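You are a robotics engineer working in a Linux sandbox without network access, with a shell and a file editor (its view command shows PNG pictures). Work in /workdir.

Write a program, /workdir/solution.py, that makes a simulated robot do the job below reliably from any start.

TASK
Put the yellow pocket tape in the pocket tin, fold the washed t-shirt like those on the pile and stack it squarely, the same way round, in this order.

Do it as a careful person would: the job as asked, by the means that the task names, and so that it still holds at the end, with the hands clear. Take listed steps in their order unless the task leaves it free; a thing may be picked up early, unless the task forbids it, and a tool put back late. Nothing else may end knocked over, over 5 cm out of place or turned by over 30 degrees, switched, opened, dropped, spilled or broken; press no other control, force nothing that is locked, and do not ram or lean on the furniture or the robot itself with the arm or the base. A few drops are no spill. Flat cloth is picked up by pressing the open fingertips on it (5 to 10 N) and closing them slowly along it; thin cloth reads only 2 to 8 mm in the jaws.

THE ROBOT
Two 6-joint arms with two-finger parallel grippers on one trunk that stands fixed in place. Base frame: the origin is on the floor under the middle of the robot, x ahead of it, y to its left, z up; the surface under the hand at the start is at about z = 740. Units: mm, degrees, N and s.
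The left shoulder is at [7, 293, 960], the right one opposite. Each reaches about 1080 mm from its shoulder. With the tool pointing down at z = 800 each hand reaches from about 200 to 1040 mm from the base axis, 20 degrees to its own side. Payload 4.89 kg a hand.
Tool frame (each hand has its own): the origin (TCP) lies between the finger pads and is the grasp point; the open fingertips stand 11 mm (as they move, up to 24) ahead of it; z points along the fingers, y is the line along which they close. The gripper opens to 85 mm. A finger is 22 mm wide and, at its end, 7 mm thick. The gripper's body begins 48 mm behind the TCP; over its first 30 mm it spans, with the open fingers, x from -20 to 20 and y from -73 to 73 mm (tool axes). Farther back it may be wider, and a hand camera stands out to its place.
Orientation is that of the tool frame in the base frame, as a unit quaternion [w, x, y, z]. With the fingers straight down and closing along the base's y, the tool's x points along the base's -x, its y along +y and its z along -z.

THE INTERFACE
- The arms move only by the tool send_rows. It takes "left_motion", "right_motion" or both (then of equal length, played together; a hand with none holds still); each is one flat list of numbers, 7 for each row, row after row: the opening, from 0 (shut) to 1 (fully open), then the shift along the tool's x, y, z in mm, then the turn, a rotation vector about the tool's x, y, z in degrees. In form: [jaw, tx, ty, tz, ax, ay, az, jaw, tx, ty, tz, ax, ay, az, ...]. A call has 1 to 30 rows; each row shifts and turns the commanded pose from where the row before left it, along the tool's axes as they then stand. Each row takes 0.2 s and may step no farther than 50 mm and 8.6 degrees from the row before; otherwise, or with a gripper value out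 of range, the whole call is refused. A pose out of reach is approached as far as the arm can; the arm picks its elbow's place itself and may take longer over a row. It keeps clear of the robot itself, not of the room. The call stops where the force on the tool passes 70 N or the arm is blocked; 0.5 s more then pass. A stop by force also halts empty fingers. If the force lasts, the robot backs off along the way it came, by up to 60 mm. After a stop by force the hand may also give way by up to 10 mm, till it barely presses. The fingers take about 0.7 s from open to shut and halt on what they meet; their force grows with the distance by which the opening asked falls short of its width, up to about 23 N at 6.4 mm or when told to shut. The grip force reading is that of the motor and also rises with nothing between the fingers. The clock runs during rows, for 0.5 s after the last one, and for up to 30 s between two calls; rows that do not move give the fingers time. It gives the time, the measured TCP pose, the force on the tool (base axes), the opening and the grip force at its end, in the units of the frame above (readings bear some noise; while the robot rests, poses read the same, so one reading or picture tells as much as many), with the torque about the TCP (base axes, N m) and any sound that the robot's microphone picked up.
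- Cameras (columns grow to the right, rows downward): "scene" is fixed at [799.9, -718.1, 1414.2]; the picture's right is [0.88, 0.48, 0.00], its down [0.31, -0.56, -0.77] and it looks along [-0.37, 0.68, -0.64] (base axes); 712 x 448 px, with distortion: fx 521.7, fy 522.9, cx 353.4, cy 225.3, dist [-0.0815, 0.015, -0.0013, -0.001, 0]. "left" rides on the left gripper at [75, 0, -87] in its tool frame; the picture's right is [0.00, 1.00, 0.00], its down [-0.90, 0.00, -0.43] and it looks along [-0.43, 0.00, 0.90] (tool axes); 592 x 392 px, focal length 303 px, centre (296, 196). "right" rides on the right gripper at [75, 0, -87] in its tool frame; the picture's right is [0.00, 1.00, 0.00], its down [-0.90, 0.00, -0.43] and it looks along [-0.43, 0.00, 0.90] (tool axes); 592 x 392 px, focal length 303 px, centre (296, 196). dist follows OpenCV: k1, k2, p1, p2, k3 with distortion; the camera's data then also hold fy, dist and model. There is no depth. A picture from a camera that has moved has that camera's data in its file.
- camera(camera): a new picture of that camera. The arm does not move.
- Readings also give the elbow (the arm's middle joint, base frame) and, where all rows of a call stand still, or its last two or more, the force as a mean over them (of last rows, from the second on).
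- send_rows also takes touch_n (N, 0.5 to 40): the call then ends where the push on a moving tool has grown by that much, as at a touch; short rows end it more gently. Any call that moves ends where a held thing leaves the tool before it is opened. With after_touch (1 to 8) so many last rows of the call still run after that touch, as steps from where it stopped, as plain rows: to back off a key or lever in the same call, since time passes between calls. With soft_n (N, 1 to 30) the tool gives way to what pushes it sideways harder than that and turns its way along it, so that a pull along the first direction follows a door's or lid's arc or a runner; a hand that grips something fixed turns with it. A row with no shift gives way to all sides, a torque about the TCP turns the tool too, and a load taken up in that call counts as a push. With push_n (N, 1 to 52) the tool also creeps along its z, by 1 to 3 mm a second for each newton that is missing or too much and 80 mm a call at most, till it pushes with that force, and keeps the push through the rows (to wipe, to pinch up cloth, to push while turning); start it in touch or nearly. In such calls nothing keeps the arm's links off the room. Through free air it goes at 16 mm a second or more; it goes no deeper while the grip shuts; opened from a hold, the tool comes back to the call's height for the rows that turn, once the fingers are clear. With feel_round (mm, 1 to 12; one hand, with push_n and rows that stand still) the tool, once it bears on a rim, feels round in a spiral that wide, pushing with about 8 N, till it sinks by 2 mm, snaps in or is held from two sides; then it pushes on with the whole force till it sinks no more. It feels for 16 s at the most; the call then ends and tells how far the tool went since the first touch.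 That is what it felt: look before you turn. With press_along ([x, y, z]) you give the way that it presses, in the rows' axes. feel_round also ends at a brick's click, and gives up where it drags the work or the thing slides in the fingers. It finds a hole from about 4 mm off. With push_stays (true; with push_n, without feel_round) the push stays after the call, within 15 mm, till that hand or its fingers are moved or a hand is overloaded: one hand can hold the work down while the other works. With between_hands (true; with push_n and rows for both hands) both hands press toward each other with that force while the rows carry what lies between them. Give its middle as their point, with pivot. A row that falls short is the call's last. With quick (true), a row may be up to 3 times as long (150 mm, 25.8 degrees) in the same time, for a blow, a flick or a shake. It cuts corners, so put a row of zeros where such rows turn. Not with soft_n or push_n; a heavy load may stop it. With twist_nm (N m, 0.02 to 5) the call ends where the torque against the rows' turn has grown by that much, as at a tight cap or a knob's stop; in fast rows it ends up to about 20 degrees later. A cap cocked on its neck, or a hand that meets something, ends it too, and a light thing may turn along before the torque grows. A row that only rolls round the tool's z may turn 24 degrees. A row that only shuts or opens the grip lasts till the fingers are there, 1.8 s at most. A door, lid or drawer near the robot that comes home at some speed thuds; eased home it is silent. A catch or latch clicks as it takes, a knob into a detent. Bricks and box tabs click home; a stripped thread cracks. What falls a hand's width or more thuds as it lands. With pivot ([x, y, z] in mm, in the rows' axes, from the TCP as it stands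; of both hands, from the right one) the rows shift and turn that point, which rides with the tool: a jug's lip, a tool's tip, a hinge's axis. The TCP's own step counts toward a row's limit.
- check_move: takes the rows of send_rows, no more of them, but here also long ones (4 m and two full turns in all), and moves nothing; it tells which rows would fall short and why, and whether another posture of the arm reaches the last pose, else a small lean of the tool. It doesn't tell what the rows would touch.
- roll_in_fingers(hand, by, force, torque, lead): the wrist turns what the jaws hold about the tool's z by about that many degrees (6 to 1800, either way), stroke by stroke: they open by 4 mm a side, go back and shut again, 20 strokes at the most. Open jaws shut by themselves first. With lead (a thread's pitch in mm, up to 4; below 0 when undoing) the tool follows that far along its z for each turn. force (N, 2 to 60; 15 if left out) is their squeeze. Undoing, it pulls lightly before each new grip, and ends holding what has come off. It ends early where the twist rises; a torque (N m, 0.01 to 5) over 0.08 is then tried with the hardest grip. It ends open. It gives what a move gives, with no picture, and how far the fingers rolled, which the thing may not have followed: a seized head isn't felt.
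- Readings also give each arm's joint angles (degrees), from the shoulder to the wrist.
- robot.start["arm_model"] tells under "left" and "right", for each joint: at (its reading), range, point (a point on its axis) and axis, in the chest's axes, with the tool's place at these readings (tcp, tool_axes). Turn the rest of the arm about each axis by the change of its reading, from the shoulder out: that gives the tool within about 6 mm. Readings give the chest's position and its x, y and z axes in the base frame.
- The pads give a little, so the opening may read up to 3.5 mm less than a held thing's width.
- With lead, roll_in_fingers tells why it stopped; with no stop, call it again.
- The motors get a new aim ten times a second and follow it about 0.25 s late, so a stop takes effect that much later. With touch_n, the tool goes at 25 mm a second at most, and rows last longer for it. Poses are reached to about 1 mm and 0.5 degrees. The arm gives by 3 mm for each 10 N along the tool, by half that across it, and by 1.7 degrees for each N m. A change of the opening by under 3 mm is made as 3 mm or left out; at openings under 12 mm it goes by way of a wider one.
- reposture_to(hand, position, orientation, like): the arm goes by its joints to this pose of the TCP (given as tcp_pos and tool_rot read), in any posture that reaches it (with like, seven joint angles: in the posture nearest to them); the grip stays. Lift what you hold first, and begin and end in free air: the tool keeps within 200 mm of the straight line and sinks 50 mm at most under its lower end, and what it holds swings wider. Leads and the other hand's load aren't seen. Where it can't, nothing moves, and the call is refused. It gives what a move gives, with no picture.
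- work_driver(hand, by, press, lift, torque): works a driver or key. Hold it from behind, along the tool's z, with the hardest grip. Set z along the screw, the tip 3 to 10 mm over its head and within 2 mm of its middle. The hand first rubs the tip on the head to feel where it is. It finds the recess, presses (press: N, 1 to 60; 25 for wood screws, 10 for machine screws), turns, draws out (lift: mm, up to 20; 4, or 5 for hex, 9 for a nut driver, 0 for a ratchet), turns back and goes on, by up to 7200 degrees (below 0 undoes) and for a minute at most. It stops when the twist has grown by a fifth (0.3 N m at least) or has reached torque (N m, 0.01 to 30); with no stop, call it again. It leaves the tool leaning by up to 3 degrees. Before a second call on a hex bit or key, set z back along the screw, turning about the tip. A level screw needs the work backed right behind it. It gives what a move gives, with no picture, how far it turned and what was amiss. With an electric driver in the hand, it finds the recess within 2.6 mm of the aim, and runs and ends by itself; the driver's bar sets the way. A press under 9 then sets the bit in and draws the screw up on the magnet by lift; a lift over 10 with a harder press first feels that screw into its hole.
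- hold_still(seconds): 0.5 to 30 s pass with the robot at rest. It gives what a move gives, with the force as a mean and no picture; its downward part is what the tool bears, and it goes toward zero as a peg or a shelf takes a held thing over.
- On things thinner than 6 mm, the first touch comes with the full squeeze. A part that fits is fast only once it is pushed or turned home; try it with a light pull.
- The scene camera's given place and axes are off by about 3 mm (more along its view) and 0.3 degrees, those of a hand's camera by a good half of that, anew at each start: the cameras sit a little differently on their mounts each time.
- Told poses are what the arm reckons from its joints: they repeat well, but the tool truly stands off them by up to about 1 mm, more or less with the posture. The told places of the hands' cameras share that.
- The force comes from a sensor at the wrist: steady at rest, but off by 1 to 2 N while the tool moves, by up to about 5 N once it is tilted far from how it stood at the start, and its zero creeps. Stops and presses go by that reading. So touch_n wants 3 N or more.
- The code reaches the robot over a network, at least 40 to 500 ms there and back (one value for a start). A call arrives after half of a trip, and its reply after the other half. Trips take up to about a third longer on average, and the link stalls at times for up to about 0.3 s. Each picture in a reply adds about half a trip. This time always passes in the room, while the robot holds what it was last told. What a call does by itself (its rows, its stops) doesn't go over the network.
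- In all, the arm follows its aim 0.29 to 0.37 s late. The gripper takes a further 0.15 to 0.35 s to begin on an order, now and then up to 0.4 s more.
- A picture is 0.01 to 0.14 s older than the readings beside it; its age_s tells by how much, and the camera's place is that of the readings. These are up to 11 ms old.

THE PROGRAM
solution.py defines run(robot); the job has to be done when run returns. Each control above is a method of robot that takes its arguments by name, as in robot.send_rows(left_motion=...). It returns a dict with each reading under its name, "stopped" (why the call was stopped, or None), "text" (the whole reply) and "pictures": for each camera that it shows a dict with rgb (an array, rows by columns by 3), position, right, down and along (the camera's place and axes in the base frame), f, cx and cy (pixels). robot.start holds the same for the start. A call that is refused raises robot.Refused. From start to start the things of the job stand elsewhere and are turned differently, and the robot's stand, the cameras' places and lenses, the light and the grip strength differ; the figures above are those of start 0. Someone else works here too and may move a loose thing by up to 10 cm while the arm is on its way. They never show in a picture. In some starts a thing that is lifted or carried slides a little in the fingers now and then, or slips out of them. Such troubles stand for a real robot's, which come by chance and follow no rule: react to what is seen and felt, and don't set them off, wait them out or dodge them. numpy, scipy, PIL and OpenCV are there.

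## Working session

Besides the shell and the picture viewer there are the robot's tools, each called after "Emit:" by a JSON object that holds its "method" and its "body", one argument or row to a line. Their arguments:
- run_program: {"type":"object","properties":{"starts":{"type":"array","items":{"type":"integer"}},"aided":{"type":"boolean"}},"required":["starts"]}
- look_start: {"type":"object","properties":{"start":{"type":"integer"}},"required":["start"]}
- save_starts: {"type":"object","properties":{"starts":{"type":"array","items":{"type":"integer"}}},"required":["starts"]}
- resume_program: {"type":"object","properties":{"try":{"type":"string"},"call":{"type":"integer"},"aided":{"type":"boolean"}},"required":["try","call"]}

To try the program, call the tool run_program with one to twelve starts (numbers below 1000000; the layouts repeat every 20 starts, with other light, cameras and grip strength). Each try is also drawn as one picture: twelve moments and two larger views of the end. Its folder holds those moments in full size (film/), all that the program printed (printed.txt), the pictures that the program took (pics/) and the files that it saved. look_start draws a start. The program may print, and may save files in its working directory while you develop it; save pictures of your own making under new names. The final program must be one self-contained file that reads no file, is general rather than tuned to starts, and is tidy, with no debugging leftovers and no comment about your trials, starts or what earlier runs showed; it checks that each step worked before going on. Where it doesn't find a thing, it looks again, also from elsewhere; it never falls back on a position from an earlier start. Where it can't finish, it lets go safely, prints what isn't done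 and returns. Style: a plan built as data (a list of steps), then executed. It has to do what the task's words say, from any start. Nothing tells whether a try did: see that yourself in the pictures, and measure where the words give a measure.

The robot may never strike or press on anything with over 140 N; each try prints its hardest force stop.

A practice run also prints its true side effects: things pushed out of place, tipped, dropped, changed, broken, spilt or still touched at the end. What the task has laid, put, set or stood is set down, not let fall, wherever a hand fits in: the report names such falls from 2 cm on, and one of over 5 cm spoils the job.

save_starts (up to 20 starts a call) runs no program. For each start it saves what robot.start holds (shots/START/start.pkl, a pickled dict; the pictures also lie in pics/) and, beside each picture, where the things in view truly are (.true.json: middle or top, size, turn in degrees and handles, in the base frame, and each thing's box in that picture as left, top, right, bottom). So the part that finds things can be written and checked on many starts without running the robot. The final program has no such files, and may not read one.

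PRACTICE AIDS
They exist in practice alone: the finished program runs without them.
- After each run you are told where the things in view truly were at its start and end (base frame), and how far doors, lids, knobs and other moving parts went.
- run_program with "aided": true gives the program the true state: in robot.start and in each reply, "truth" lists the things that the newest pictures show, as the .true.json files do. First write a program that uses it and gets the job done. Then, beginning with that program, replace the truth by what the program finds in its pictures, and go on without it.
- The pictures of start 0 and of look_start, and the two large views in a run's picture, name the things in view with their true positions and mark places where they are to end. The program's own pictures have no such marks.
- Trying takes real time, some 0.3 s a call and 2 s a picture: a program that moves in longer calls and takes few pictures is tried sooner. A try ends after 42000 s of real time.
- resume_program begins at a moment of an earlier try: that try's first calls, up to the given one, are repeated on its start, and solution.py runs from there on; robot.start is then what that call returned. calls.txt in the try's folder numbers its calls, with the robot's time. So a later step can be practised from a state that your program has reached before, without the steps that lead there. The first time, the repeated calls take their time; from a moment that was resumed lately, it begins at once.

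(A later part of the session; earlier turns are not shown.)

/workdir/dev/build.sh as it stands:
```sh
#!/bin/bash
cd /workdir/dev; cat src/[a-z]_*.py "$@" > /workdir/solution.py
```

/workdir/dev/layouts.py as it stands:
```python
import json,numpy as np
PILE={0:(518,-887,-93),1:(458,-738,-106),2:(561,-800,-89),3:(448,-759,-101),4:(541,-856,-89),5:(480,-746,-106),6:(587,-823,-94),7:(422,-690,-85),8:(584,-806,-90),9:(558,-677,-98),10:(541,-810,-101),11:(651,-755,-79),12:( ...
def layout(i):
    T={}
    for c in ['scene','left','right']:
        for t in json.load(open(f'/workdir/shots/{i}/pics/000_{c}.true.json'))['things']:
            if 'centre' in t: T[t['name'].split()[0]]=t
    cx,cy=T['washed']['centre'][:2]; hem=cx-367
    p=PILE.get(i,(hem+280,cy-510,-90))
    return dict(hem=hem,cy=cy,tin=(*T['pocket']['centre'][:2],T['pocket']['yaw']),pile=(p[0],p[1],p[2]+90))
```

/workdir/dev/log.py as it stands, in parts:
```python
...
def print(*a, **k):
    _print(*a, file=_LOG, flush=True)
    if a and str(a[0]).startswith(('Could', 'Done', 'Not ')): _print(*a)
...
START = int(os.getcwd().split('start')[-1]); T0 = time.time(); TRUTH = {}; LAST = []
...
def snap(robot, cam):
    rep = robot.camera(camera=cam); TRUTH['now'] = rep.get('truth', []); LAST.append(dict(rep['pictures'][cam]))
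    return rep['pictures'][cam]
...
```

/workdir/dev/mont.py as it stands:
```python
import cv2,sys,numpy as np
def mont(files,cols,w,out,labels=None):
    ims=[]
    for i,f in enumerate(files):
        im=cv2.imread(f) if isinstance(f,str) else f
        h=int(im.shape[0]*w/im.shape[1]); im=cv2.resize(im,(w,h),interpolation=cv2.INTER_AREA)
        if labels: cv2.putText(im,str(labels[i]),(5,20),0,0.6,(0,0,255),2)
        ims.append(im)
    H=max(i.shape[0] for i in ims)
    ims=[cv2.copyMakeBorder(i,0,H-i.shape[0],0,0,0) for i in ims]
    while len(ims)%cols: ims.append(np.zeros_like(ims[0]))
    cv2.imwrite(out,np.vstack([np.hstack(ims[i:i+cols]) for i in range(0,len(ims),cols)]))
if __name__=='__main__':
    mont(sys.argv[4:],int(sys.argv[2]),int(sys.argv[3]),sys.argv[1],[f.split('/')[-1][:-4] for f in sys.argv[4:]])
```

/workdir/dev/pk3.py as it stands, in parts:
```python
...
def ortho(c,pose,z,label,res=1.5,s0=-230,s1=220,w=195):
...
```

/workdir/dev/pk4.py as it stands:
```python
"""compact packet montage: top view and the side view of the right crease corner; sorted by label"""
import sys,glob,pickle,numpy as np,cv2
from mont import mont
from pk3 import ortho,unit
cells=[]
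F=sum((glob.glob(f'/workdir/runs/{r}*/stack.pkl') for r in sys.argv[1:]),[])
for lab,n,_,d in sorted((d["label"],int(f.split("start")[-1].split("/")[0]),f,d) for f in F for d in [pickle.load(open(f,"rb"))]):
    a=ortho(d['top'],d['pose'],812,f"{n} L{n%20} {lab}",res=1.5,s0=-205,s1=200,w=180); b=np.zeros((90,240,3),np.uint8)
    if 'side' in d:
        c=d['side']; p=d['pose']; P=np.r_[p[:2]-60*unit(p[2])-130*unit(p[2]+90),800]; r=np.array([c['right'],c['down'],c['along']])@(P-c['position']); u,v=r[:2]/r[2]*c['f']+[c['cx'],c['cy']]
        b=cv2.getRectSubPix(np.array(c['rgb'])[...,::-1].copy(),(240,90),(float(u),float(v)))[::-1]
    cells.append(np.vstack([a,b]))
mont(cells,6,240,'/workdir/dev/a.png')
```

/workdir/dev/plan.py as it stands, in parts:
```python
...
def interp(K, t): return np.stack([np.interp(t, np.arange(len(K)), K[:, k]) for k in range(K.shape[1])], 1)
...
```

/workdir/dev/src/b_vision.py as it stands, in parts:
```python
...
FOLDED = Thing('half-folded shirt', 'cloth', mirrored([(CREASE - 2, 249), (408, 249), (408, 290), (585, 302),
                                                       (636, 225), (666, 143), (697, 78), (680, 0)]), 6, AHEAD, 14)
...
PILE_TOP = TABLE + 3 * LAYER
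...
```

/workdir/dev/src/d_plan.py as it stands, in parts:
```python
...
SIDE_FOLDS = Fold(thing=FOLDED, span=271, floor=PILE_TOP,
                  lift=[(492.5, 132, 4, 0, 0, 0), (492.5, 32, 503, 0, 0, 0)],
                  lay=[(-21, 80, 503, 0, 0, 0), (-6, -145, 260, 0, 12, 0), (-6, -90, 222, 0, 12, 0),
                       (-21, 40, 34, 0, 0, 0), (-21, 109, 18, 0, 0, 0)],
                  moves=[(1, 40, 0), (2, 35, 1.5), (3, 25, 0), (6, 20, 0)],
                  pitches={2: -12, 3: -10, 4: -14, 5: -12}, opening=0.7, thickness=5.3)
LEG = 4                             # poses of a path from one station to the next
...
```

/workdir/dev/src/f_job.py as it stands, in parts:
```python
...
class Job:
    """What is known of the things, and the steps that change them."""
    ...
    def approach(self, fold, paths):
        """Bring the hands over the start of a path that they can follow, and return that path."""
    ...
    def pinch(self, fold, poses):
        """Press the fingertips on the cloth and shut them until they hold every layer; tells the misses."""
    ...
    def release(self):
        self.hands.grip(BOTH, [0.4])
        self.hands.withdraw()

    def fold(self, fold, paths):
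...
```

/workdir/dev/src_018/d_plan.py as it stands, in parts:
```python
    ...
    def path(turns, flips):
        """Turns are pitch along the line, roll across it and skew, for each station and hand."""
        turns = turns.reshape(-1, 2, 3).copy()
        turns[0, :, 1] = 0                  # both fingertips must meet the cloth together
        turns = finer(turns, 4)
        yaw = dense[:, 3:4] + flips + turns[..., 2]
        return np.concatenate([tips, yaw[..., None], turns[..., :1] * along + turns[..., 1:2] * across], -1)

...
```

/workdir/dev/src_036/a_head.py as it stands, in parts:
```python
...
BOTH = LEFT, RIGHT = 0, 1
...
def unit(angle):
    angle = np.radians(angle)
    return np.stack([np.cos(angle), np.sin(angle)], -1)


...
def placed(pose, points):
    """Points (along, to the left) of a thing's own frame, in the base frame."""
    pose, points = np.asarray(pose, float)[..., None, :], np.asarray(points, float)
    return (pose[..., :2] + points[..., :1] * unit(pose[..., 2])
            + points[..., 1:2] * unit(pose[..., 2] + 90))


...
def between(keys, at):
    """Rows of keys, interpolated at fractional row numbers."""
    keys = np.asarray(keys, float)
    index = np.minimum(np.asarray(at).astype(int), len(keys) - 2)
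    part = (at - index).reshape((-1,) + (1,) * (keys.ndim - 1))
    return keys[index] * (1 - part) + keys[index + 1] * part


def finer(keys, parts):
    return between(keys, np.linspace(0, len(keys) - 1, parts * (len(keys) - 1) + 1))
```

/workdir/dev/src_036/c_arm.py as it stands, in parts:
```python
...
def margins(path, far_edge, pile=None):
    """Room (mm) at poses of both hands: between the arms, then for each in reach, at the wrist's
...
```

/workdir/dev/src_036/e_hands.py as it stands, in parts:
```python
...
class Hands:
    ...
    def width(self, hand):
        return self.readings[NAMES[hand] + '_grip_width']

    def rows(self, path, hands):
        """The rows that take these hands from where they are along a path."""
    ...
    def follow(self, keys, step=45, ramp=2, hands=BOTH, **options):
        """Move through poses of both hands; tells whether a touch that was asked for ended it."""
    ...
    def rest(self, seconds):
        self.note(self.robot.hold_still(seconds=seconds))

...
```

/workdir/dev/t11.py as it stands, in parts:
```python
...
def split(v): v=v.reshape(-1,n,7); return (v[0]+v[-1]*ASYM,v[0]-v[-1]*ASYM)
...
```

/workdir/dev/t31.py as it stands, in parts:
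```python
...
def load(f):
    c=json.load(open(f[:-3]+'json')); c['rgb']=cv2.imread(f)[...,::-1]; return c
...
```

View /workdir/dev/a.png

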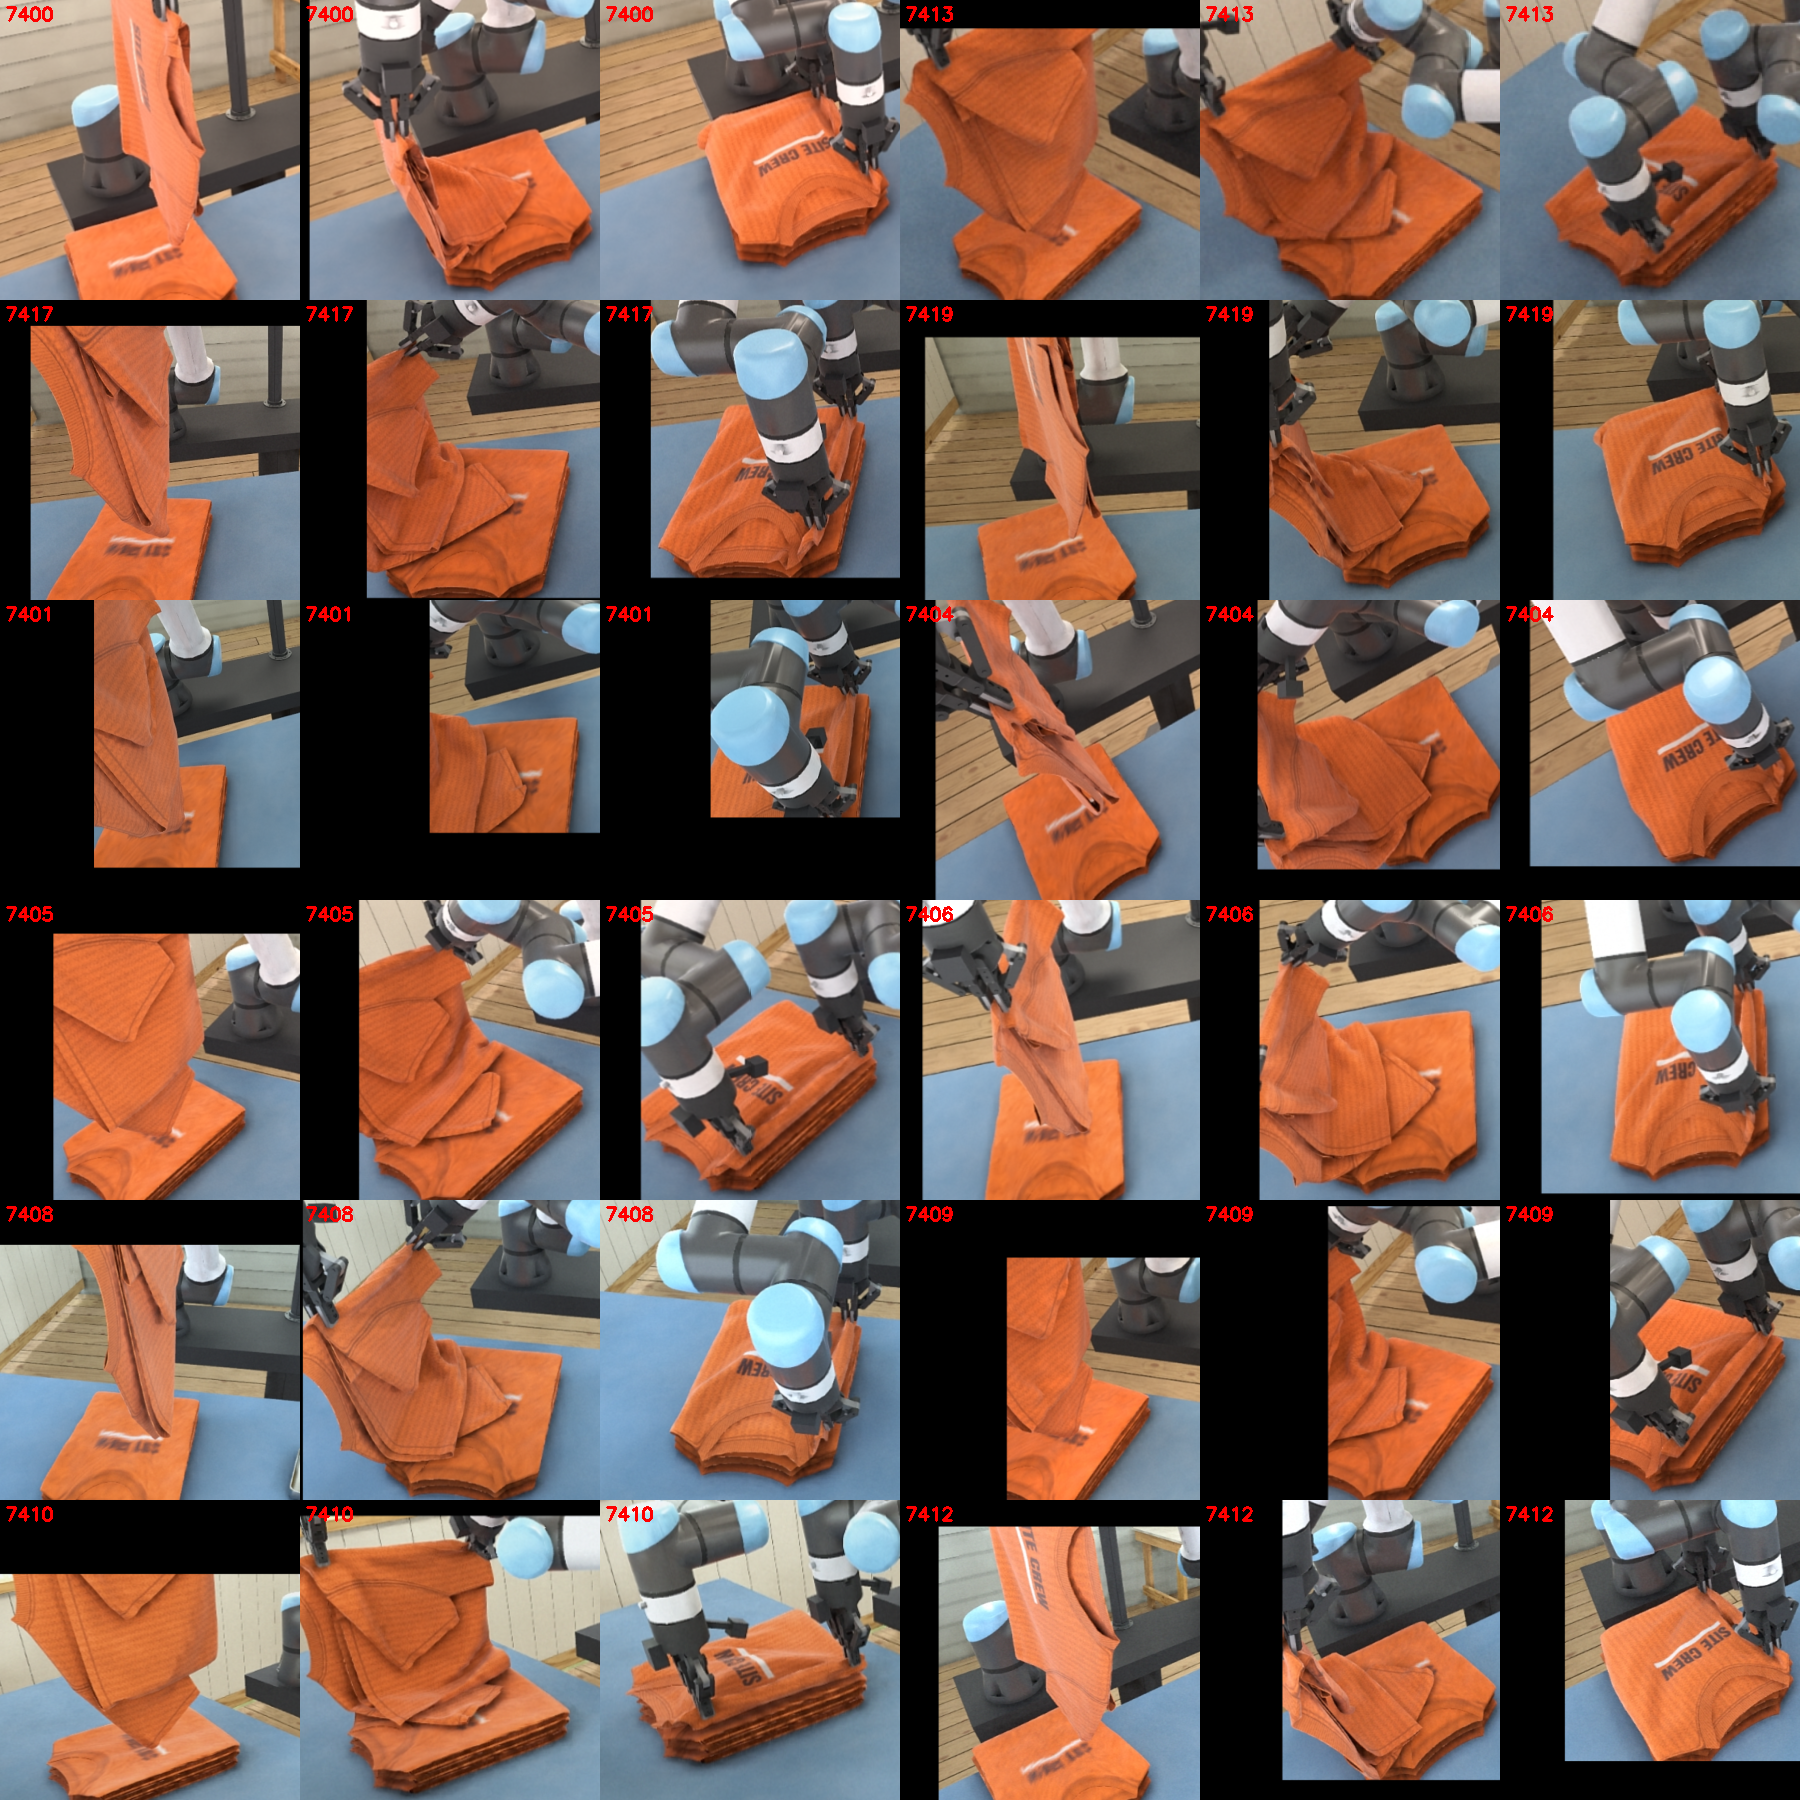

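```bash
cd /workdir/dev; export OMP_NUM_THREADS=1; cat > x15.py <<'E'

# ======================= EXPERIMENT: several lays per start, seen after the turn and halfway back
BACK = [(3, -145, 254, -145, 266), (3.7, -106, 227, -106, 239), (4, -90, 216, -90, 228), (4.5, -25, 125, -25, 131)]
_K = [(2, 120, 503, 65, 503), (2.4, 35, 385, -25, 385), (2.65, -45, 355, -80, 350), (2.85, -112, 315, -125, 314)]
VARS = dict(
    B=dict(rows=[(2, 80, 503, 80, 503)]),
    C=dict(rows=[(2, 70, 503, 70, 503), (2.4, -12, 385, -17, 385), (2.65, -72, 352, -75, 352), (2.85, -122, 312, -122, 316)]),
    M=dict(rows=[(2, 150, 503, 55, 503), (2.4, 70, 385, -35, 385), (2.65, -25, 355, -88, 348), (2.85, -105, 318, -128, 312)]),
    D=dict(rows=[(2, 150, 503, 140, 503), (2.3, 70, 385, 60, 385), (2.55, -20, 355, -25, 345), (2.85, -125, 338, -135, 325)]),
    N=dict(rows=_K, pitch=18),
    K=dict(rows=_K),
)
def variant_keys(path, pile, rows, pitch=0):
    p, tl, zl, tr, zr = finer(rows + BACK, 2).T
    s = np.interp(p, [2, 3, 4, 5], [-21, -6, -6, -21]); half = np.sqrt(SIDE_FOLDS.span ** 2 - (tl - tr) ** 2) / 2
    keys = between(path, LEG * p)
    keys[:, LEFT, :3] = np.c_[placed(pile, np.c_[s - half, tl]), zl + PILE_TOP]
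    keys[:, RIGHT, :3] = np.c_[placed(pile, np.c_[s + half, tr]), zr + PILE_TOP]
    keys[..., 3] += np.degrees(np.arctan2(tr - tl, 2 * half))[:, None]
    keys[:, LEFT, 4:] += pitch * unit(pile[2])
    for _ in range(40):
        m = margins(keys, 2000, pile)
        keys[(m[:, 1] > 28) & (keys[:, LEFT, 4:] @ unit(pile[2] + 90) < -20), LEFT, 4:] -= 0.7 * unit(pile[2] - 90)
        keys[m[:, 1] < 8, LEFT, 4:] += unit(pile[2] - 90) + 0.4 * unit(pile[2])
        keys[m[:, 0] < 6, RIGHT, 4:] += 0.7 * unit(pile[2] + 90); keys[m[:, 7] < 6, RIGHT, 4:] += unit(pile[2])
    return keys
_fold0 = Job.fold
def _fold(self, fold, paths):
    if fold.thing is not FOLDED: return _fold0(self, fold, paths)
    global LABEL
    h = self.hands; path = self.approach(fold, paths); self.pinch(fold, path[0])
    h.follow(path[1:LEG + 1], step=40, ramp=5); h.follow(path[LEG + 1:2 * LEG], step=35, ramp=5)
    names = list(VARS)[:-1]; k = (START // 20 * 3 + START % 20) % len(names); names = names[k:] + names[:k] + list(VARS)[-1:]
    trials = []
    for name in names:
        keys = variant_keys(path, self.pile, **VARS[name])
        room = margins(keys, h.far_edge, self.pile).min(); print('   VARIANT', name, 'room', room, 'roll', (keys[::2, LEFT, 4:] @ unit(self.pile[2] + 90)).round(), 'pitch', (keys[::2, LEFT, 4:] @ unit(self.pile[2])).round())
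        if room < -6: name = 'b'; keys = variant_keys(path, self.pile, **VARS['B'])
        trial = dict(name=name)
        try:
            h.follow(keys[:1], step=40, ramp=4); h.rest(0.8)
            h.follow(keys[1:-4], step=25, ramp=4); trial['turn'] = snap(h.robot, 'left'); trial['scene'] = snap(h.robot, 'scene')
            h.follow(keys[-4:], step=20, ramp=3)
        except Trouble as e: print('   variant failed', e); trial['name'] += '!'
        trial.update(left=snap(h.robot, 'left'), w=h.width(LEFT))
        trials.append({k: dict(v) if k in ('turn', 'scene', 'left') else v for k, v in trial.items()})
        pickle.dump((self.pile, trials), open('trials.pkl', 'wb'))
        if min(map(h.width, BOTH)) < 1: break
    LABEL = name; _print(' '.join(t['name'] for t in trials))
    h.follow(path[5 * LEG:], step=20, ramp=4); self.release()
    h.follow(path[path[:, :, 2].min(1) > fold.floor + 130][-1:])
Job.fold = _fold
E
./build.sh log.py x15.py; cat mockfull.py | head -60; for n in 7425 7437; do (timeout 550 python mockfull.py $n | tail -3) & done; wait; grep -h VARIANT /tmp/*start74{25,37}/log.txt 2>/dev/null
```

```text
"""runs the built /workdir/solution.py (with dev add-ons) on a kinematic mock with canned pictures"""
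import sys,os,pickle,time,glob
sys.path.insert(0,'/workdir/dev')
from layouts import layout
from views import views as saved
KS=list(map(int,sys.argv[1:])); os.makedirs(f'/tmp/m_start{KS[0]}',exist_ok=True); os.chdir(f'/tmp/m_start{KS[0]}')
if os.path.exists('log.txt'): os.remove('log.txt')
exec(open('/workdir/solution.py').read())
_m=open('/workdir/dev/mock.py').read(); _p=print
import builtins
exec(_m[_m.index('class Robot'):_m.index('View=lambda')].replace('print(','builtins.print(').replace("r['stopped']=None;","r['stopped']=None; r['text']=''; r['time']=s.t;").replace("sys._getframe(i).f_code.co_name for i in (3,4,5)","sys._getframe(i).f_code.co_name for i in (3,4)"))
_pic=dict(pickle.load(open(glob.glob('/workdir/runs/033_start7110/stops.pkl')[0],'rb'))[1][::-1])[4]
Robot.camera=lambda s,camera:{'pictures':{camera:_pic}}
has_moved=lambda *a:False
for k in KS:
    L=layout(k%20); FAR=L['hem']+752; t=[t for t in saved(k%20)['truth'] if 'tape' in t['name']][0]
    T={'tape':np.array([*t['centre'][:2],t['yaw']]),'tin':np.array(L['tin']),'shirt':np.array([L['hem'],L['cy'],0.]),'pile':np.array(L['pile'],float)}
    locate=lambda views,thing,near=None: T[thing.name] if near is None else near
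    table_edges=lambda v:Edges(L['hem']-38,FAR,L['cy']+735)
    r=Robot(k%20); t0=time.time(); run(r); builtins.print('layout',k,'time %.0f calls %d cpu %.0f'%(r.t,r.calls,time.time()-t0),flush=True)
   call 78 follow _follow [408.9 230.2 496.3 668.  221.5 351.3 -83.7 367.7 237.7 249.6 379.3]
Done.
layout 7437 time 253 calls 79 cpu 15
D b B C M K
Done.
layout 7425 time 229 calls 72 cpu 16
   VARIANT D room 11.245106152136827 roll [-41. -32. -41. -56. -57. -48. -44. -23.] pitch [-12. -11. -10.  -9.  -9. -12. -14. -13.]
   VARIANT N room -7.994801614823814 roll [-30. -24. -33. -42. -45. -35. -31. -20.] pitch [6. 7. 8. 9. 9. 6. 4. 5.]
   VARIANT B room 22.318821693437712 roll [-47. -57. -48. -44. -23.] pitch [-12.  -9. -12. -14. -13.]
   VARIANT C room 20.489150657881623 roll [-47. -43. -50. -56. -57. -48. -44. -23.] pitch [-12. -11. -10.  -9.  -9. -12. -14. -13.]
   VARIANT M room 22.318821693437712 roll [-42. -34. -42. -54. -57. -48. -44. -23.] pitch [-12. -11. -10.  -9.  -9. -12. -14. -13.]
   VARIANT K room 22.318821693437712 roll [-44. -37. -45. -55. -57. -48. -44. -23.] pitch [-12. -11. -10.  -9.  -9. -12. -14. -13.]
   VARIANT B room 17.20820173378786 roll [-48. -60. -51. -48. -25.] pitch [-12.  -6. -11. -14. -13.]
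   VARIANT C room 17.20820173378786 roll [-48. -45. -53. -58. -60. -51. -48. -25.] pitch [-12.  -9.  -8.  -7.  -6. -11. -14. -13.]
   VARIANT M room 17.20820173378786 roll [-42. -34. -43. -57. -60. -51. -48. -25.] pitch [-12.  -9.  -8.  -7.  -6. -11. -14. -13.]
   VARIANT D room 10.941731246035488 roll [-41. -32. -42. -59. -60. -51. -48. -25.] pitch [-12. -10.  -9.  -6.  -6. -11. -14. -13.]
   VARIANT N room -2.8140826352594672 roll [-31. -26. -36. -46. -49. -39. -35. -20.] pitch [ 6.  9. 10. 11. 12.  7.  4.  5.]
   VARIANT K room 17.20820173378786 roll [-44. -38. -47. -58. -60. -51. -48. -25.] pitch [-12.  -9.  -8.  -7.  -6. -11. -14. -13.]
```

```bash
cd /workdir/dev; sed -i 's/N=dict(rows=_K, pitch=18)/N=dict(rows=_K, pitch=13)/' x15.py; ./build.sh log.py x15.py; python -m py_compile ../solution.py
```

```text
(no output)
```

Emit:
{"method": "run_program", "body": {
  "starts": [7425,7429,7437,7430,7433,7420,7439,7426,7424,7422,7431,7453]
}}

```text
start 7425: the program ran to its end; ended at 299 s after 123 calls; force stops 0; side effects: none; picture: runs/038_start7425/film.png
truly, at the start (base frame, mm): yellow pocket tape middle [292.0, 149.0, 753.0], turned 56.0 degrees; pocket tin top [521.0, 225.0, 743.0], turned -98.0 degrees; washed orange crew t-shirt middle [605.0, -190.0, 742.0], its own corners (two of the hem, then the upper outer ends) [[238.0, 59.0, 742.0], [238.0, -439.0, 742.0], [787.0, -552.0, 741.0], [787.0, 172.0, 741.0]], the middle of its top edge [918.0, -190.0, 742.0], 100% lying open; pocket tin middle [521.0, 225.0, 754.0], turned -8.0 degrees
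truly, at the end (base frame, mm): yellow pocket tape middle [523.0, 227.0, 757.0], turned -8.0 degrees; pocket tin top [521.0, 225.0, 743.0], turned -98.0 degrees; washed orange crew t-shirt middle [464.0, -735.0, 811.0], its own corners (two of the hem, then the upper outer ends) [[606.0, -743.0, 800.0], [583.0, -790.0, 800.0], [522.0, -677.0, 800.0], [537.0, -775.0, 817.0]], the middle of its top edge [646.0, -783.0, 800.0], 29% lying open; folded orange crew t-shirt middle [485.0, -736.0, 789.0], turned -105.0 degrees; folded orange crew t-shirt middle [492.0, -743.0, 769.0], turned -104.0 degrees; folded orange crew t-shirt middle [496.0, -743.0, 749.0], turned -106.0 degrees; pocket tin middle [521.0, 225.0, 754.0], turned -8.0 degrees
D N B C M K
Done.

start 7429: the program ran to its end; ended at 289 s after 123 calls; force stops 0; side effects: none; picture: runs/038_start7429/film.png
truly, at the start (base frame, mm): yellow pocket tape middle [428.0, 325.0, 753.0], turned -164.0 degrees; pocket tin top [513.0, 186.0, 743.0], turned -107.0 degrees; washed orange crew t-shirt middle [705.0, -140.0, 742.0], its own corners (two of the hem, then the upper outer ends) [[338.0, 109.0, 742.0], [338.0, -389.0, 742.0], [887.0, -502.0, 741.0], [887.0, 222.0, 741.0]], the middle of its top edge [1018.0, -140.0, 742.0], 100% lying open; pocket tin middle [513.0, 186.0, 754.0], turned -17.0 degrees
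truly, at the end (base frame, mm): washed orange crew t-shirt middle [537.0, -671.0, 810.0], its own corners (two of the hem, then the upper outer ends) [[687.0, -655.0, 800.0], [666.0, -706.0, 800.0], [586.0, -607.0, 800.0], [599.0, -727.0, 808.0]], the middle of its top edge [723.0, -690.0, 800.0], 29% lying open; folded orange crew t-shirt middle [554.0, -668.0, 789.0], turned -97.0 degrees; folded orange crew t-shirt middle [563.0, -681.0, 769.0], turned -96.0 degrees
M D b B C K
Done.

start 7437: the program ran to its end; ended at 288 s after 123 calls; force stops 0; side effects: none; picture: runs/038_start7437/film.png
truly, at the start (base frame, mm): yellow pocket tape middle [382.0, 8.0, 753.0], turned 95.0 degrees; pocket tin top [550.0, 147.0, 743.0], turned -81.0 degrees; washed orange crew t-shirt middle [705.0, -340.0, 742.0], its own corners (two of the hem, then the upper outer ends) [[338.0, -91.0, 742.0], [338.0, -589.0, 742.0], [887.0, -702.0, 741.0], [887.0, 22.0, 741.0]], the middle of its top edge [1018.0, -340.0, 742.0], 100% lying open; pocket tin middle [550.0, 147.0, 754.0], turned 9.0 degrees
truly, at the end (base frame, mm): yellow pocket tape middle [549.0, 147.0, 757.0], turned 8.0 degrees; pocket tin top [550.0, 147.0, 743.0], turned -81.0 degrees; washed orange crew t-shirt middle [623.0, -912.0, 811.0], its own corners (two of the hem, then the upper outer ends) [[770.0, -923.0, 800.0], [753.0, -965.0, 800.0], [672.0, -849.0, 800.0], [689.0, -954.0, 815.0]], the middle of its top edge [803.0, -959.0, 800.0], 28% lying open; pocket tin middle [550.0, 147.0, 754.0], turned 9.0 degrees; folded orange crew t-shirt middle [645.0, -915.0, 789.0], turned -104.0 degrees; folded orange crew t-shirt middle [652.0, -923.0, 769.0], turned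 -103.0 degrees; folded orange crew t-shirt middle [657.0, -922.0, 749.0], turned -104.0 degrees
B C M D N K
Done.

start 7430: the program ran to its end; ended at 295 s after 123 calls; force stops 0; side effects: none; picture: runs/038_start7430/film.png
truly, at the start (base frame, mm): yellow pocket tape middle [383.0, 127.0, 753.0], turned -125.0 degrees; pocket tin top [539.0, 259.0, 743.0], turned -118.0 degrees; washed orange crew t-shirt middle [655.0, -240.0, 742.0], its own corners (two of the hem, then the upper outer ends) [[288.0, 9.0, 742.0], [288.0, -489.0, 742.0], [837.0, -602.0, 741.0], [837.0, 122.0, 741.0]], the middle of its top edge [968.0, -240.0, 742.0], 100% lying open; pocket tin middle [539.0, 259.0, 754.0], turned -28.0 degrees
truly, at the end (base frame, mm): yellow pocket tape middle [541.0, 259.0, 757.0], turned 152.0 degrees; pocket tin top [539.0, 259.0, 743.0], turned -118.0 degrees; washed orange crew t-shirt middle [519.0, -800.0, 811.0], its own corners (two of the hem, then the upper outer ends) [[646.0, -789.0, 812.0], [631.0, -854.0, 803.0], [578.0, -748.0, 800.0], [602.0, -842.0, 811.0]], the middle of its top edge [710.0, -815.0, 800.0], 29% lying open; folded orange crew t-shirt middle [550.0, -800.0, 789.0], turned -100.0 degrees; folded orange crew t-shirt middle [558.0, -811.0, 769.0], turned -98.0 degrees; pocket tin middle [539.0, 259.0, 754.0], turned -28.0 degrees; folded orange crew t-shirt middle [562.0, -812.0, 749.0], turned -100.0 degrees
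D N B C M K
Done.

start 7433: the program ran to its end; ended at 316 s after 123 calls; force stops 0; side effects: none; picture: runs/038_start7433/film.png
truly, at the start (base frame, mm): yellow pocket tape middle [366.0, 325.0, 753.0], turned 96.0 degrees; pocket tin top [565.0, 200.0, 743.0], turned -81.0 degrees; washed orange crew t-shirt middle [705.0, -140.0, 742.0], its own corners (two of the hem, then the upper outer ends) [[338.0, 109.0, 742.0], [338.0, -389.0, 742.0], [887.0, -502.0, 741.0], [887.0, 222.0, 741.0]], the middle of its top edge [1018.0, -140.0, 742.0], 100% lying open; pocket tin middle [565.0, 200.0, 754.0], turned 9.0 degrees
truly, at the end (base frame, mm): yellow pocket tape middle [565.0, 197.0, 757.0], turned 8.0 degrees; pocket tin top [565.0, 200.0, 743.0], turned -81.0 degrees; washed orange crew t-shirt middle [491.0, -610.0, 811.0], its own corners (two of the hem, then the upper outer ends) [[622.0, -592.0, 800.0], [621.0, -637.0, 800.0], [541.0, -538.0, 800.0], [563.0, -659.0, 808.0]], the middle of its top edge [679.0, -609.0, 800.0], 28% lying open; folded orange crew t-shirt middle [513.0, -601.0, 789.0], turned -92.0 degrees; folded orange crew t-shirt middle [524.0, -607.0, 769.0], turned -91.0 degrees; folded orange crew t-shirt middle [529.0, -609.0, 749.0], turned -93.0 degrees; pocket tin middle [565.0, 200.0, 754.0], turned 9.0 degrees
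C M D b B K
Done.

start 7420: the program ran to its end; ended at 332 s after 128 calls; force stops 0; side effects: none; picture: runs/038_start7420/film.png
truly, at the start (base frame, mm): yellow pocket tape middle [393.0, -2.0, 753.0], turned -92.0 degrees; pocket tin top [586.0, 75.0, 743.0], turned -58.0 degrees; washed orange crew t-shirt middle [605.0, -340.0, 742.0], its own corners (two of the hem, then the upper outer ends) [[238.0, -91.0, 742.0], [238.0, -589.0, 742.0], [788.0, -702.0, 741.0], [787.0, 22.0, 741.0]], the middle of its top edge [919.0, -340.0, 742.0], 100% lying open; pocket tin middle [586.0, 75.0, 754.0], turned 32.0 degrees
truly, at the end (base frame, mm): yellow pocket tape middle [586.0, 73.0, 757.0], turned -149.0 degrees; pocket tin top [586.0, 75.0, 743.0], turned -58.0 degrees; washed orange crew t-shirt middle [488.0, -884.0, 812.0], its own corners (two of the hem, then the upper outer ends) [[617.0, -867.0, 801.0], [607.0, -888.0, 800.0], [540.0, -811.0, 800.0], [558.0, -923.0, 808.0]], the middle of its top edge [675.0, -891.0, 800.0], 28% lying open; folded orange crew t-shirt middle [511.0, -877.0, 789.0], turned -94.0 degrees; folded orange crew t-shirt middle [521.0, -885.0, 769.0], turned -93.0 degrees; folded orange crew t-shirt middle [527.0, -888.0, 749.0], turned -94.0 degrees; pocket tin middle [586.0, 75.0, 754.0], turned 32.0 degrees
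D b B C M K
Done.

start 7439: the program ran to its end; ended at 296 s after 123 calls; force stops 0; side effects: none; picture: runs/038_start7439/film.png
truly, at the start (base frame, mm): yellow pocket tape middle [384.0, 220.0, 753.0], turned 7.0 degrees; pocket tin top [524.0, 89.0, 743.0], turned -63.0 degrees; washed orange crew t-shirt middle [655.0, -240.0, 742.0], its own corners (two of the hem, then the upper outer ends) [[288.0, 9.0, 742.0], [288.0, -489.0, 742.0], [837.0, -602.0, 741.0], [837.0, 122.0, 741.0]], the middle of its top edge [968.0, -240.0, 742.0], 100% lying open; pocket tin middle [524.0, 89.0, 754.0], turned 27.0 degrees
truly, at the end (base frame, mm): yellow pocket tape middle [523.0, 93.0, 757.0], turned -63.0 degrees; pocket tin top [524.0, 89.0, 743.0], turned -63.0 degrees; washed orange crew t-shirt middle [597.0, -828.0, 812.0], its own corners (two of the hem, then the upper outer ends) [[688.0, -725.0, 800.0], [729.0, -787.0, 800.0], [615.0, -743.0, 800.0], [689.0, -832.0, 809.0]], the middle of its top edge [754.0, -740.0, 800.0], 28% lying open; folded orange crew t-shirt middle [608.0, -818.0, 789.0], turned -68.0 degrees; folded orange crew t-shirt middle [614.0, -829.0, 769.0], turned -67.0 degrees; folded orange crew t-shirt middle [619.0, -829.0, 749.0], turned -68.0 degrees; pocket tin middle [524.0, 89.0, 754.0], turned 27.0 degrees
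b D b B C K
Done.

start 7426: the program ran to its end; ended at 287 s after 123 calls; force stops 0; side effects: none; picture: runs/038_start7426/film.png
truly, at the start (base frame, mm): yellow pocket tape middle [337.0, 211.0, 753.0], turned 11.0 degrees; pocket tin top [566.0, 151.0, 743.0], turned -115.0 degrees; washed orange crew t-shirt middle [655.0, -240.0, 742.0], its own corners (two of the hem, then the upper outer ends) [[288.0, 9.0, 742.0], [288.0, -489.0, 742.0], [837.0, -602.0, 741.0], [837.0, 122.0, 741.0]], the middle of its top edge [968.0, -240.0, 742.0], 100% lying open; pocket tin middle [566.0, 151.0, 754.0], turned -25.0 degrees
truly, at the end (base frame, mm): yellow pocket tape middle [567.0, 150.0, 757.0], turned 65.0 degrees; pocket tin top [566.0, 151.0, 743.0], turned -115.0 degrees; washed orange crew t-shirt middle [561.0, -818.0, 812.0], its own corners (two of the hem, then the upper outer ends) [[696.0, -804.0, 800.0], [679.0, -860.0, 803.0], [628.0, -757.0, 800.0], [630.0, -873.0, 810.0]], the middle of its top edge [747.0, -822.0, 800.0], 28% lying open; folded orange crew t-shirt middle [580.0, -814.0, 789.0], turned -95.0 degrees; folded orange crew t-shirt middle [589.0, -824.0, 769.0], turned -94.0 degrees; folded orange crew t-shirt middle [595.0, -826.0, 749.0], turned -96.0 degrees; pocket tin middle [566.0, 151.0, 754.0], turned -25.0 degrees
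b B C M D K
Done.

start 7424: the program ran to its end; ended at 110 s after 57 calls; force stops 0; side effects: none; picture: runs/038_start7424/film.png
truly, at the start (base frame, mm): yellow pocket tape middle [400.0, 119.0, 753.0], turned 66.0 degrees; pocket tin top [659.0, 160.0, 743.0], turned -73.0 degrees; washed orange crew t-shirt middle [705.0, -290.0, 742.0], its own corners (two of the hem, then the upper outer ends) [[338.0, -41.0, 742.0], [338.0, -539.0, 742.0], [888.0, -652.0, 741.0], [887.0, 72.0, 741.0]], the middle of its top edge [1019.0, -290.0, 742.0], 100% lying open; pocket tin middle [659.0, 160.0, 754.0], turned 17.0 degrees
truly, at the end (base frame, mm): yellow pocket tape middle [643.0, 170.0, 757.0], turned 25.0 degrees; pocket tin top [659.0, 160.0, 743.0], turned -73.0 degrees; washed orange crew t-shirt middle [705.0, -290.0, 742.0], its own corners (two of the hem, then the upper outer ends) [[338.0, -41.0, 742.0], [338.0, -539.0, 742.0], [888.0, -652.0, 741.0], [887.0, 72.0, 741.0]], the middle of its top edge [1019.0, -290.0, 742.0], 100% lying open; folded orange crew t-shirt middle [541.0, -856.0, 789.0], turned -89.0 degrees; folded orange crew t-shirt middle [550.0, -858.0, 769.0], turned -88.0 degrees; folded orange crew t-shirt middle [557.0, -855.0, 749.0], turned -91.0 degrees; pocket tin middle [659.0, 160.0, 754.0], turned 17.0 degrees
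Could not put the tape in the tin: stopped in row 12 (left hand): the held thing left the tool; the commanded pose is now the measured one.
Could not put the tape in the tin: the tape is not to be seen.
Could not put the tape in the tin: the tape is not to be seen.
Could not put the tape in the tin: the tape is not to be seen.
Could not put the tape in the tin: the tape is not to be seen.
Not done: put the tape in the tin; fold the shirt across; check the cross fold; slide the pile within reach of both hands; fold the sides under, onto the pile; check the stack.

start 7422: the program ran to its end; ended at 310 s after 123 calls; force stops 0; side effects: none; picture: runs/038_start7422/film.png
truly, at the start (base frame, mm): yellow pocket tape middle [413.0, 112.0, 753.0], turned -76.0 degrees; pocket tin top [571.0, 213.0, 743.0], turned -98.0 degrees; washed orange crew t-shirt middle [655.0, -240.0, 742.0], its own corners (two of the hem, then the upper outer ends) [[288.0, 9.0, 742.0], [288.0, -489.0, 742.0], [838.0, -602.0, 741.0], [837.0, 122.0, 741.0]], the middle of its top edge [969.0, -240.0, 742.0], 100% lying open; pocket tin middle [571.0, 213.0, 754.0], turned -8.0 degrees
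truly, at the end (base frame, mm): yellow pocket tape middle [574.0, 209.0, 757.0], turned -8.0 degrees; pocket tin top [571.0, 213.0, 743.0], turned -98.0 degrees; washed orange crew t-shirt middle [539.0, -796.0, 812.0], its own corners (two of the hem, then the upper outer ends) [[666.0, -759.0, 800.0], [675.0, -814.0, 800.0], [602.0, -729.0, 800.0], [612.0, -816.0, 820.0]], the middle of its top edge [725.0, -779.0, 800.0], 28% lying open; folded orange crew t-shirt middle [555.0, -792.0, 789.0], turned -89.0 degrees; folded orange crew t-shirt middle [564.0, -795.0, 769.0], turned -88.0 degrees; pocket tin middle [571.0, 213.0, 754.0], turned -8.0 degrees
B C M D b K
Done.

start 7431: the program ran to its end; ended at 283 s after 123 calls; force stops 0; side effects: none; picture: runs/038_start7431/film.png
truly, at the start (base frame, mm): yellow pocket tape middle [518.0, 168.0, 753.0], turned -75.0 degrees; pocket tin top [662.0, 255.0, 743.0], turned -122.0 degrees; washed orange crew t-shirt middle [755.0, -190.0, 742.0], its own corners (two of the hem, then the upper outer ends) [[388.0, 59.0, 742.0], [388.0, -439.0, 742.0], [937.0, -552.0, 741.0], [937.0, 172.0, 741.0]], the middle of its top edge [1068.0, -190.0, 742.0], 100% lying open; pocket tin middle [662.0, 255.0, 754.0], turned -32.0 degrees
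truly, at the end (base frame, mm): yellow pocket tape middle [664.0, 255.0, 757.0], turned -32.0 degrees; pocket tin top [662.0, 255.0, 743.0], turned -122.0 degrees; washed orange crew t-shirt middle [639.0, -753.0, 810.0], its own corners (two of the hem, then the upper outer ends) [[771.0, -688.0, 800.0], [781.0, -757.0, 801.0], [687.0, -672.0, 800.0], [720.0, -796.0, 809.0]], the middle of its top edge [815.0, -699.0, 800.0], 28% lying open; folded orange crew t-shirt middle [650.0, -746.0, 789.0], turned -78.0 degrees; folded orange crew t-shirt middle [659.0, -749.0, 769.0], turned -77.0 degrees; folded orange crew t-shirt middle [664.0, -746.0, 749.0], turned -79.0 degrees; pocket tin middle [662.0, 255.0, 754.0], turned -32.0 degrees
b B C M D K
Done.

start 7453: the program ran to its end; ended at 265 s after 123 calls; force stops 0; side effects: none; picture: runs/038_start7453/film.png
truly, at the start (base frame, mm): yellow pocket tape middle [366.0, 325.0, 753.0], turned 96.0 degrees; pocket tin top [565.0, 200.0, 743.0], turned -81.0 degrees; washed orange crew t-shirt middle [705.0, -140.0, 742.0], its own corners (two of the hem, then the upper outer ends) [[338.0, 109.0, 742.0], [338.0, -389.0, 742.0], [887.0, -502.0, 741.0], [887.0, 222.0, 741.0]], the middle of its top edge [1018.0, -140.0, 742.0], 100% lying open; pocket tin middle [565.0, 200.0, 754.0], turned 9.0 degrees
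truly, at the end (base frame, mm): yellow pocket tape middle [564.0, 198.0, 757.0], turned 8.0 degrees; pocket tin top [565.0, 200.0, 743.0], turned -81.0 degrees; washed orange crew t-shirt middle [491.0, -603.0, 811.0], its own corners (two of the hem, then the upper outer ends) [[625.0, -581.0, 800.0], [621.0, -641.0, 800.0], [544.0, -543.0, 800.0], [576.0, -630.0, 817.0]], the middle of its top edge [681.0, -595.0, 800.0], 29% lying open; folded orange crew t-shirt middle [515.0, -600.0, 789.0], turned -92.0 degrees; folded orange crew t-shirt middle [524.0, -604.0, 769.0], turned -90.0 degrees; folded orange crew t-shirt middle [531.0, -607.0, 749.0], turned -92.0 degrees; pocket tin middle [565.0, 200.0, 754.0], turned 9.0 degrees
b B C M D K
Done.
```

```bash
cd /workdir/dev; export OMP_NUM_THREADS=1; python pk4.py 038; cp a.png b.png; python t45.py 038; cat > t52.py <<'E'
import sys,glob,pickle,numpy as np,cv2
from mont import mont
from pk3 import ortho,unit
names=sys.argv[2]; key=sys.argv[3]; rows=[]
for name in names:
  for f in sorted(glob.glob(f'/workdir/runs/{sys.argv[1]}_*/trials.pkl')):
    pile,T=pickle.load(open(f,'rb')); t=[t for t in T if t['name']==name]
    if not t: rows.append(np.zeros((160,170,3),np.uint8)); continue
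    c=t[0][key]
    if key=='turn': a=ortho(c,pile,805,f"{f.split('start')[1][:4]} {name}",res=1.25,s0=-200,s1=0,w=200)[:,125:295]
    else: a=ortho(c,pile,825,'',res=1.25,s0=-200,s1=0,w=240)[:,205:375]
    a=np.ascontiguousarray(a); cv2.putText(a,f"{f.split('start')[1][:4]} {name}",(3,14),0,0.5,(255,255,255),1)
    rows.append(np.uint8(255*(a/255.)**0.8))
mont(rows,len(rows)//len(names),170,'a.png')
E
python t52.py 038 BbCMDNK turn
```

```text
038_start7420 K cross [[4.5, 3.9]] side [[8.1, 7.6]] left [132. 130. 134. 135.] right [143. 143. 136. 133.]
038_start7422 K cross [[4.1, 3.6]] side [[7.1, 6.9]] left [135. 133. 135. 138.] right [145. 143. 140. 136.]
038_start7425 K cross [[3.7, 3.1]] side [[8.1, 8.1]] left [135. 137. 139. 138.] right [149. 145. 140. 137.]
038_start7426 K cross [[4.0, 3.6]] side [[7.9, 7.9]] left [133. 134. 138. 140.] right [141. 144. 141. 140.]
038_start7429 K cross [[4.0, 4.0]] side [[7.2, 6.5]] left [135. 138. 142. 143.] right [150. 148. 141. 139.]
038_start7430 K cross [[4.0, 3.6]] side [[8.8, 6.8]] left [133. 135. 136. 133.] right [152. 148. 141. 138.]
038_start7431 K cross [[4.0, 3.7]] side [[8.4, 7.8]] left [136. 134. 140. 146.] right [141. 145. 138. 137.]
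038_start7433 K cross [[4.4, 4.0]] side [[7.6, 8.8]] left [133. 131. 135. 135.] right [150. 149. 145. 143.]
038_start7437 K cross [[3.9, 4.4]] side [[7.1, 8.7]] left [134. 135. 137. 135.] right [147. 141. 136. 135.]
038_start7439 K cross [[4.4, 3.7]] side [[8.1, 5.9]] left [133. 130. 135. 135.] right [150. 144. 139. 136.]
038_start7453 K cross [[4.0, 4.0]] side [[6.4, 8.1]] left [132. 136. 137. 142.] right [145. 144. 141. 138.]
11 11 single: mean  [134. 134. 137. 138.] [147. 145. 140. 138.] sd [1. 3. 2. 4.] [4. 2. 3. 3.] max [136. 138. 142. 146.] [152. 149. 145. 143.]
```

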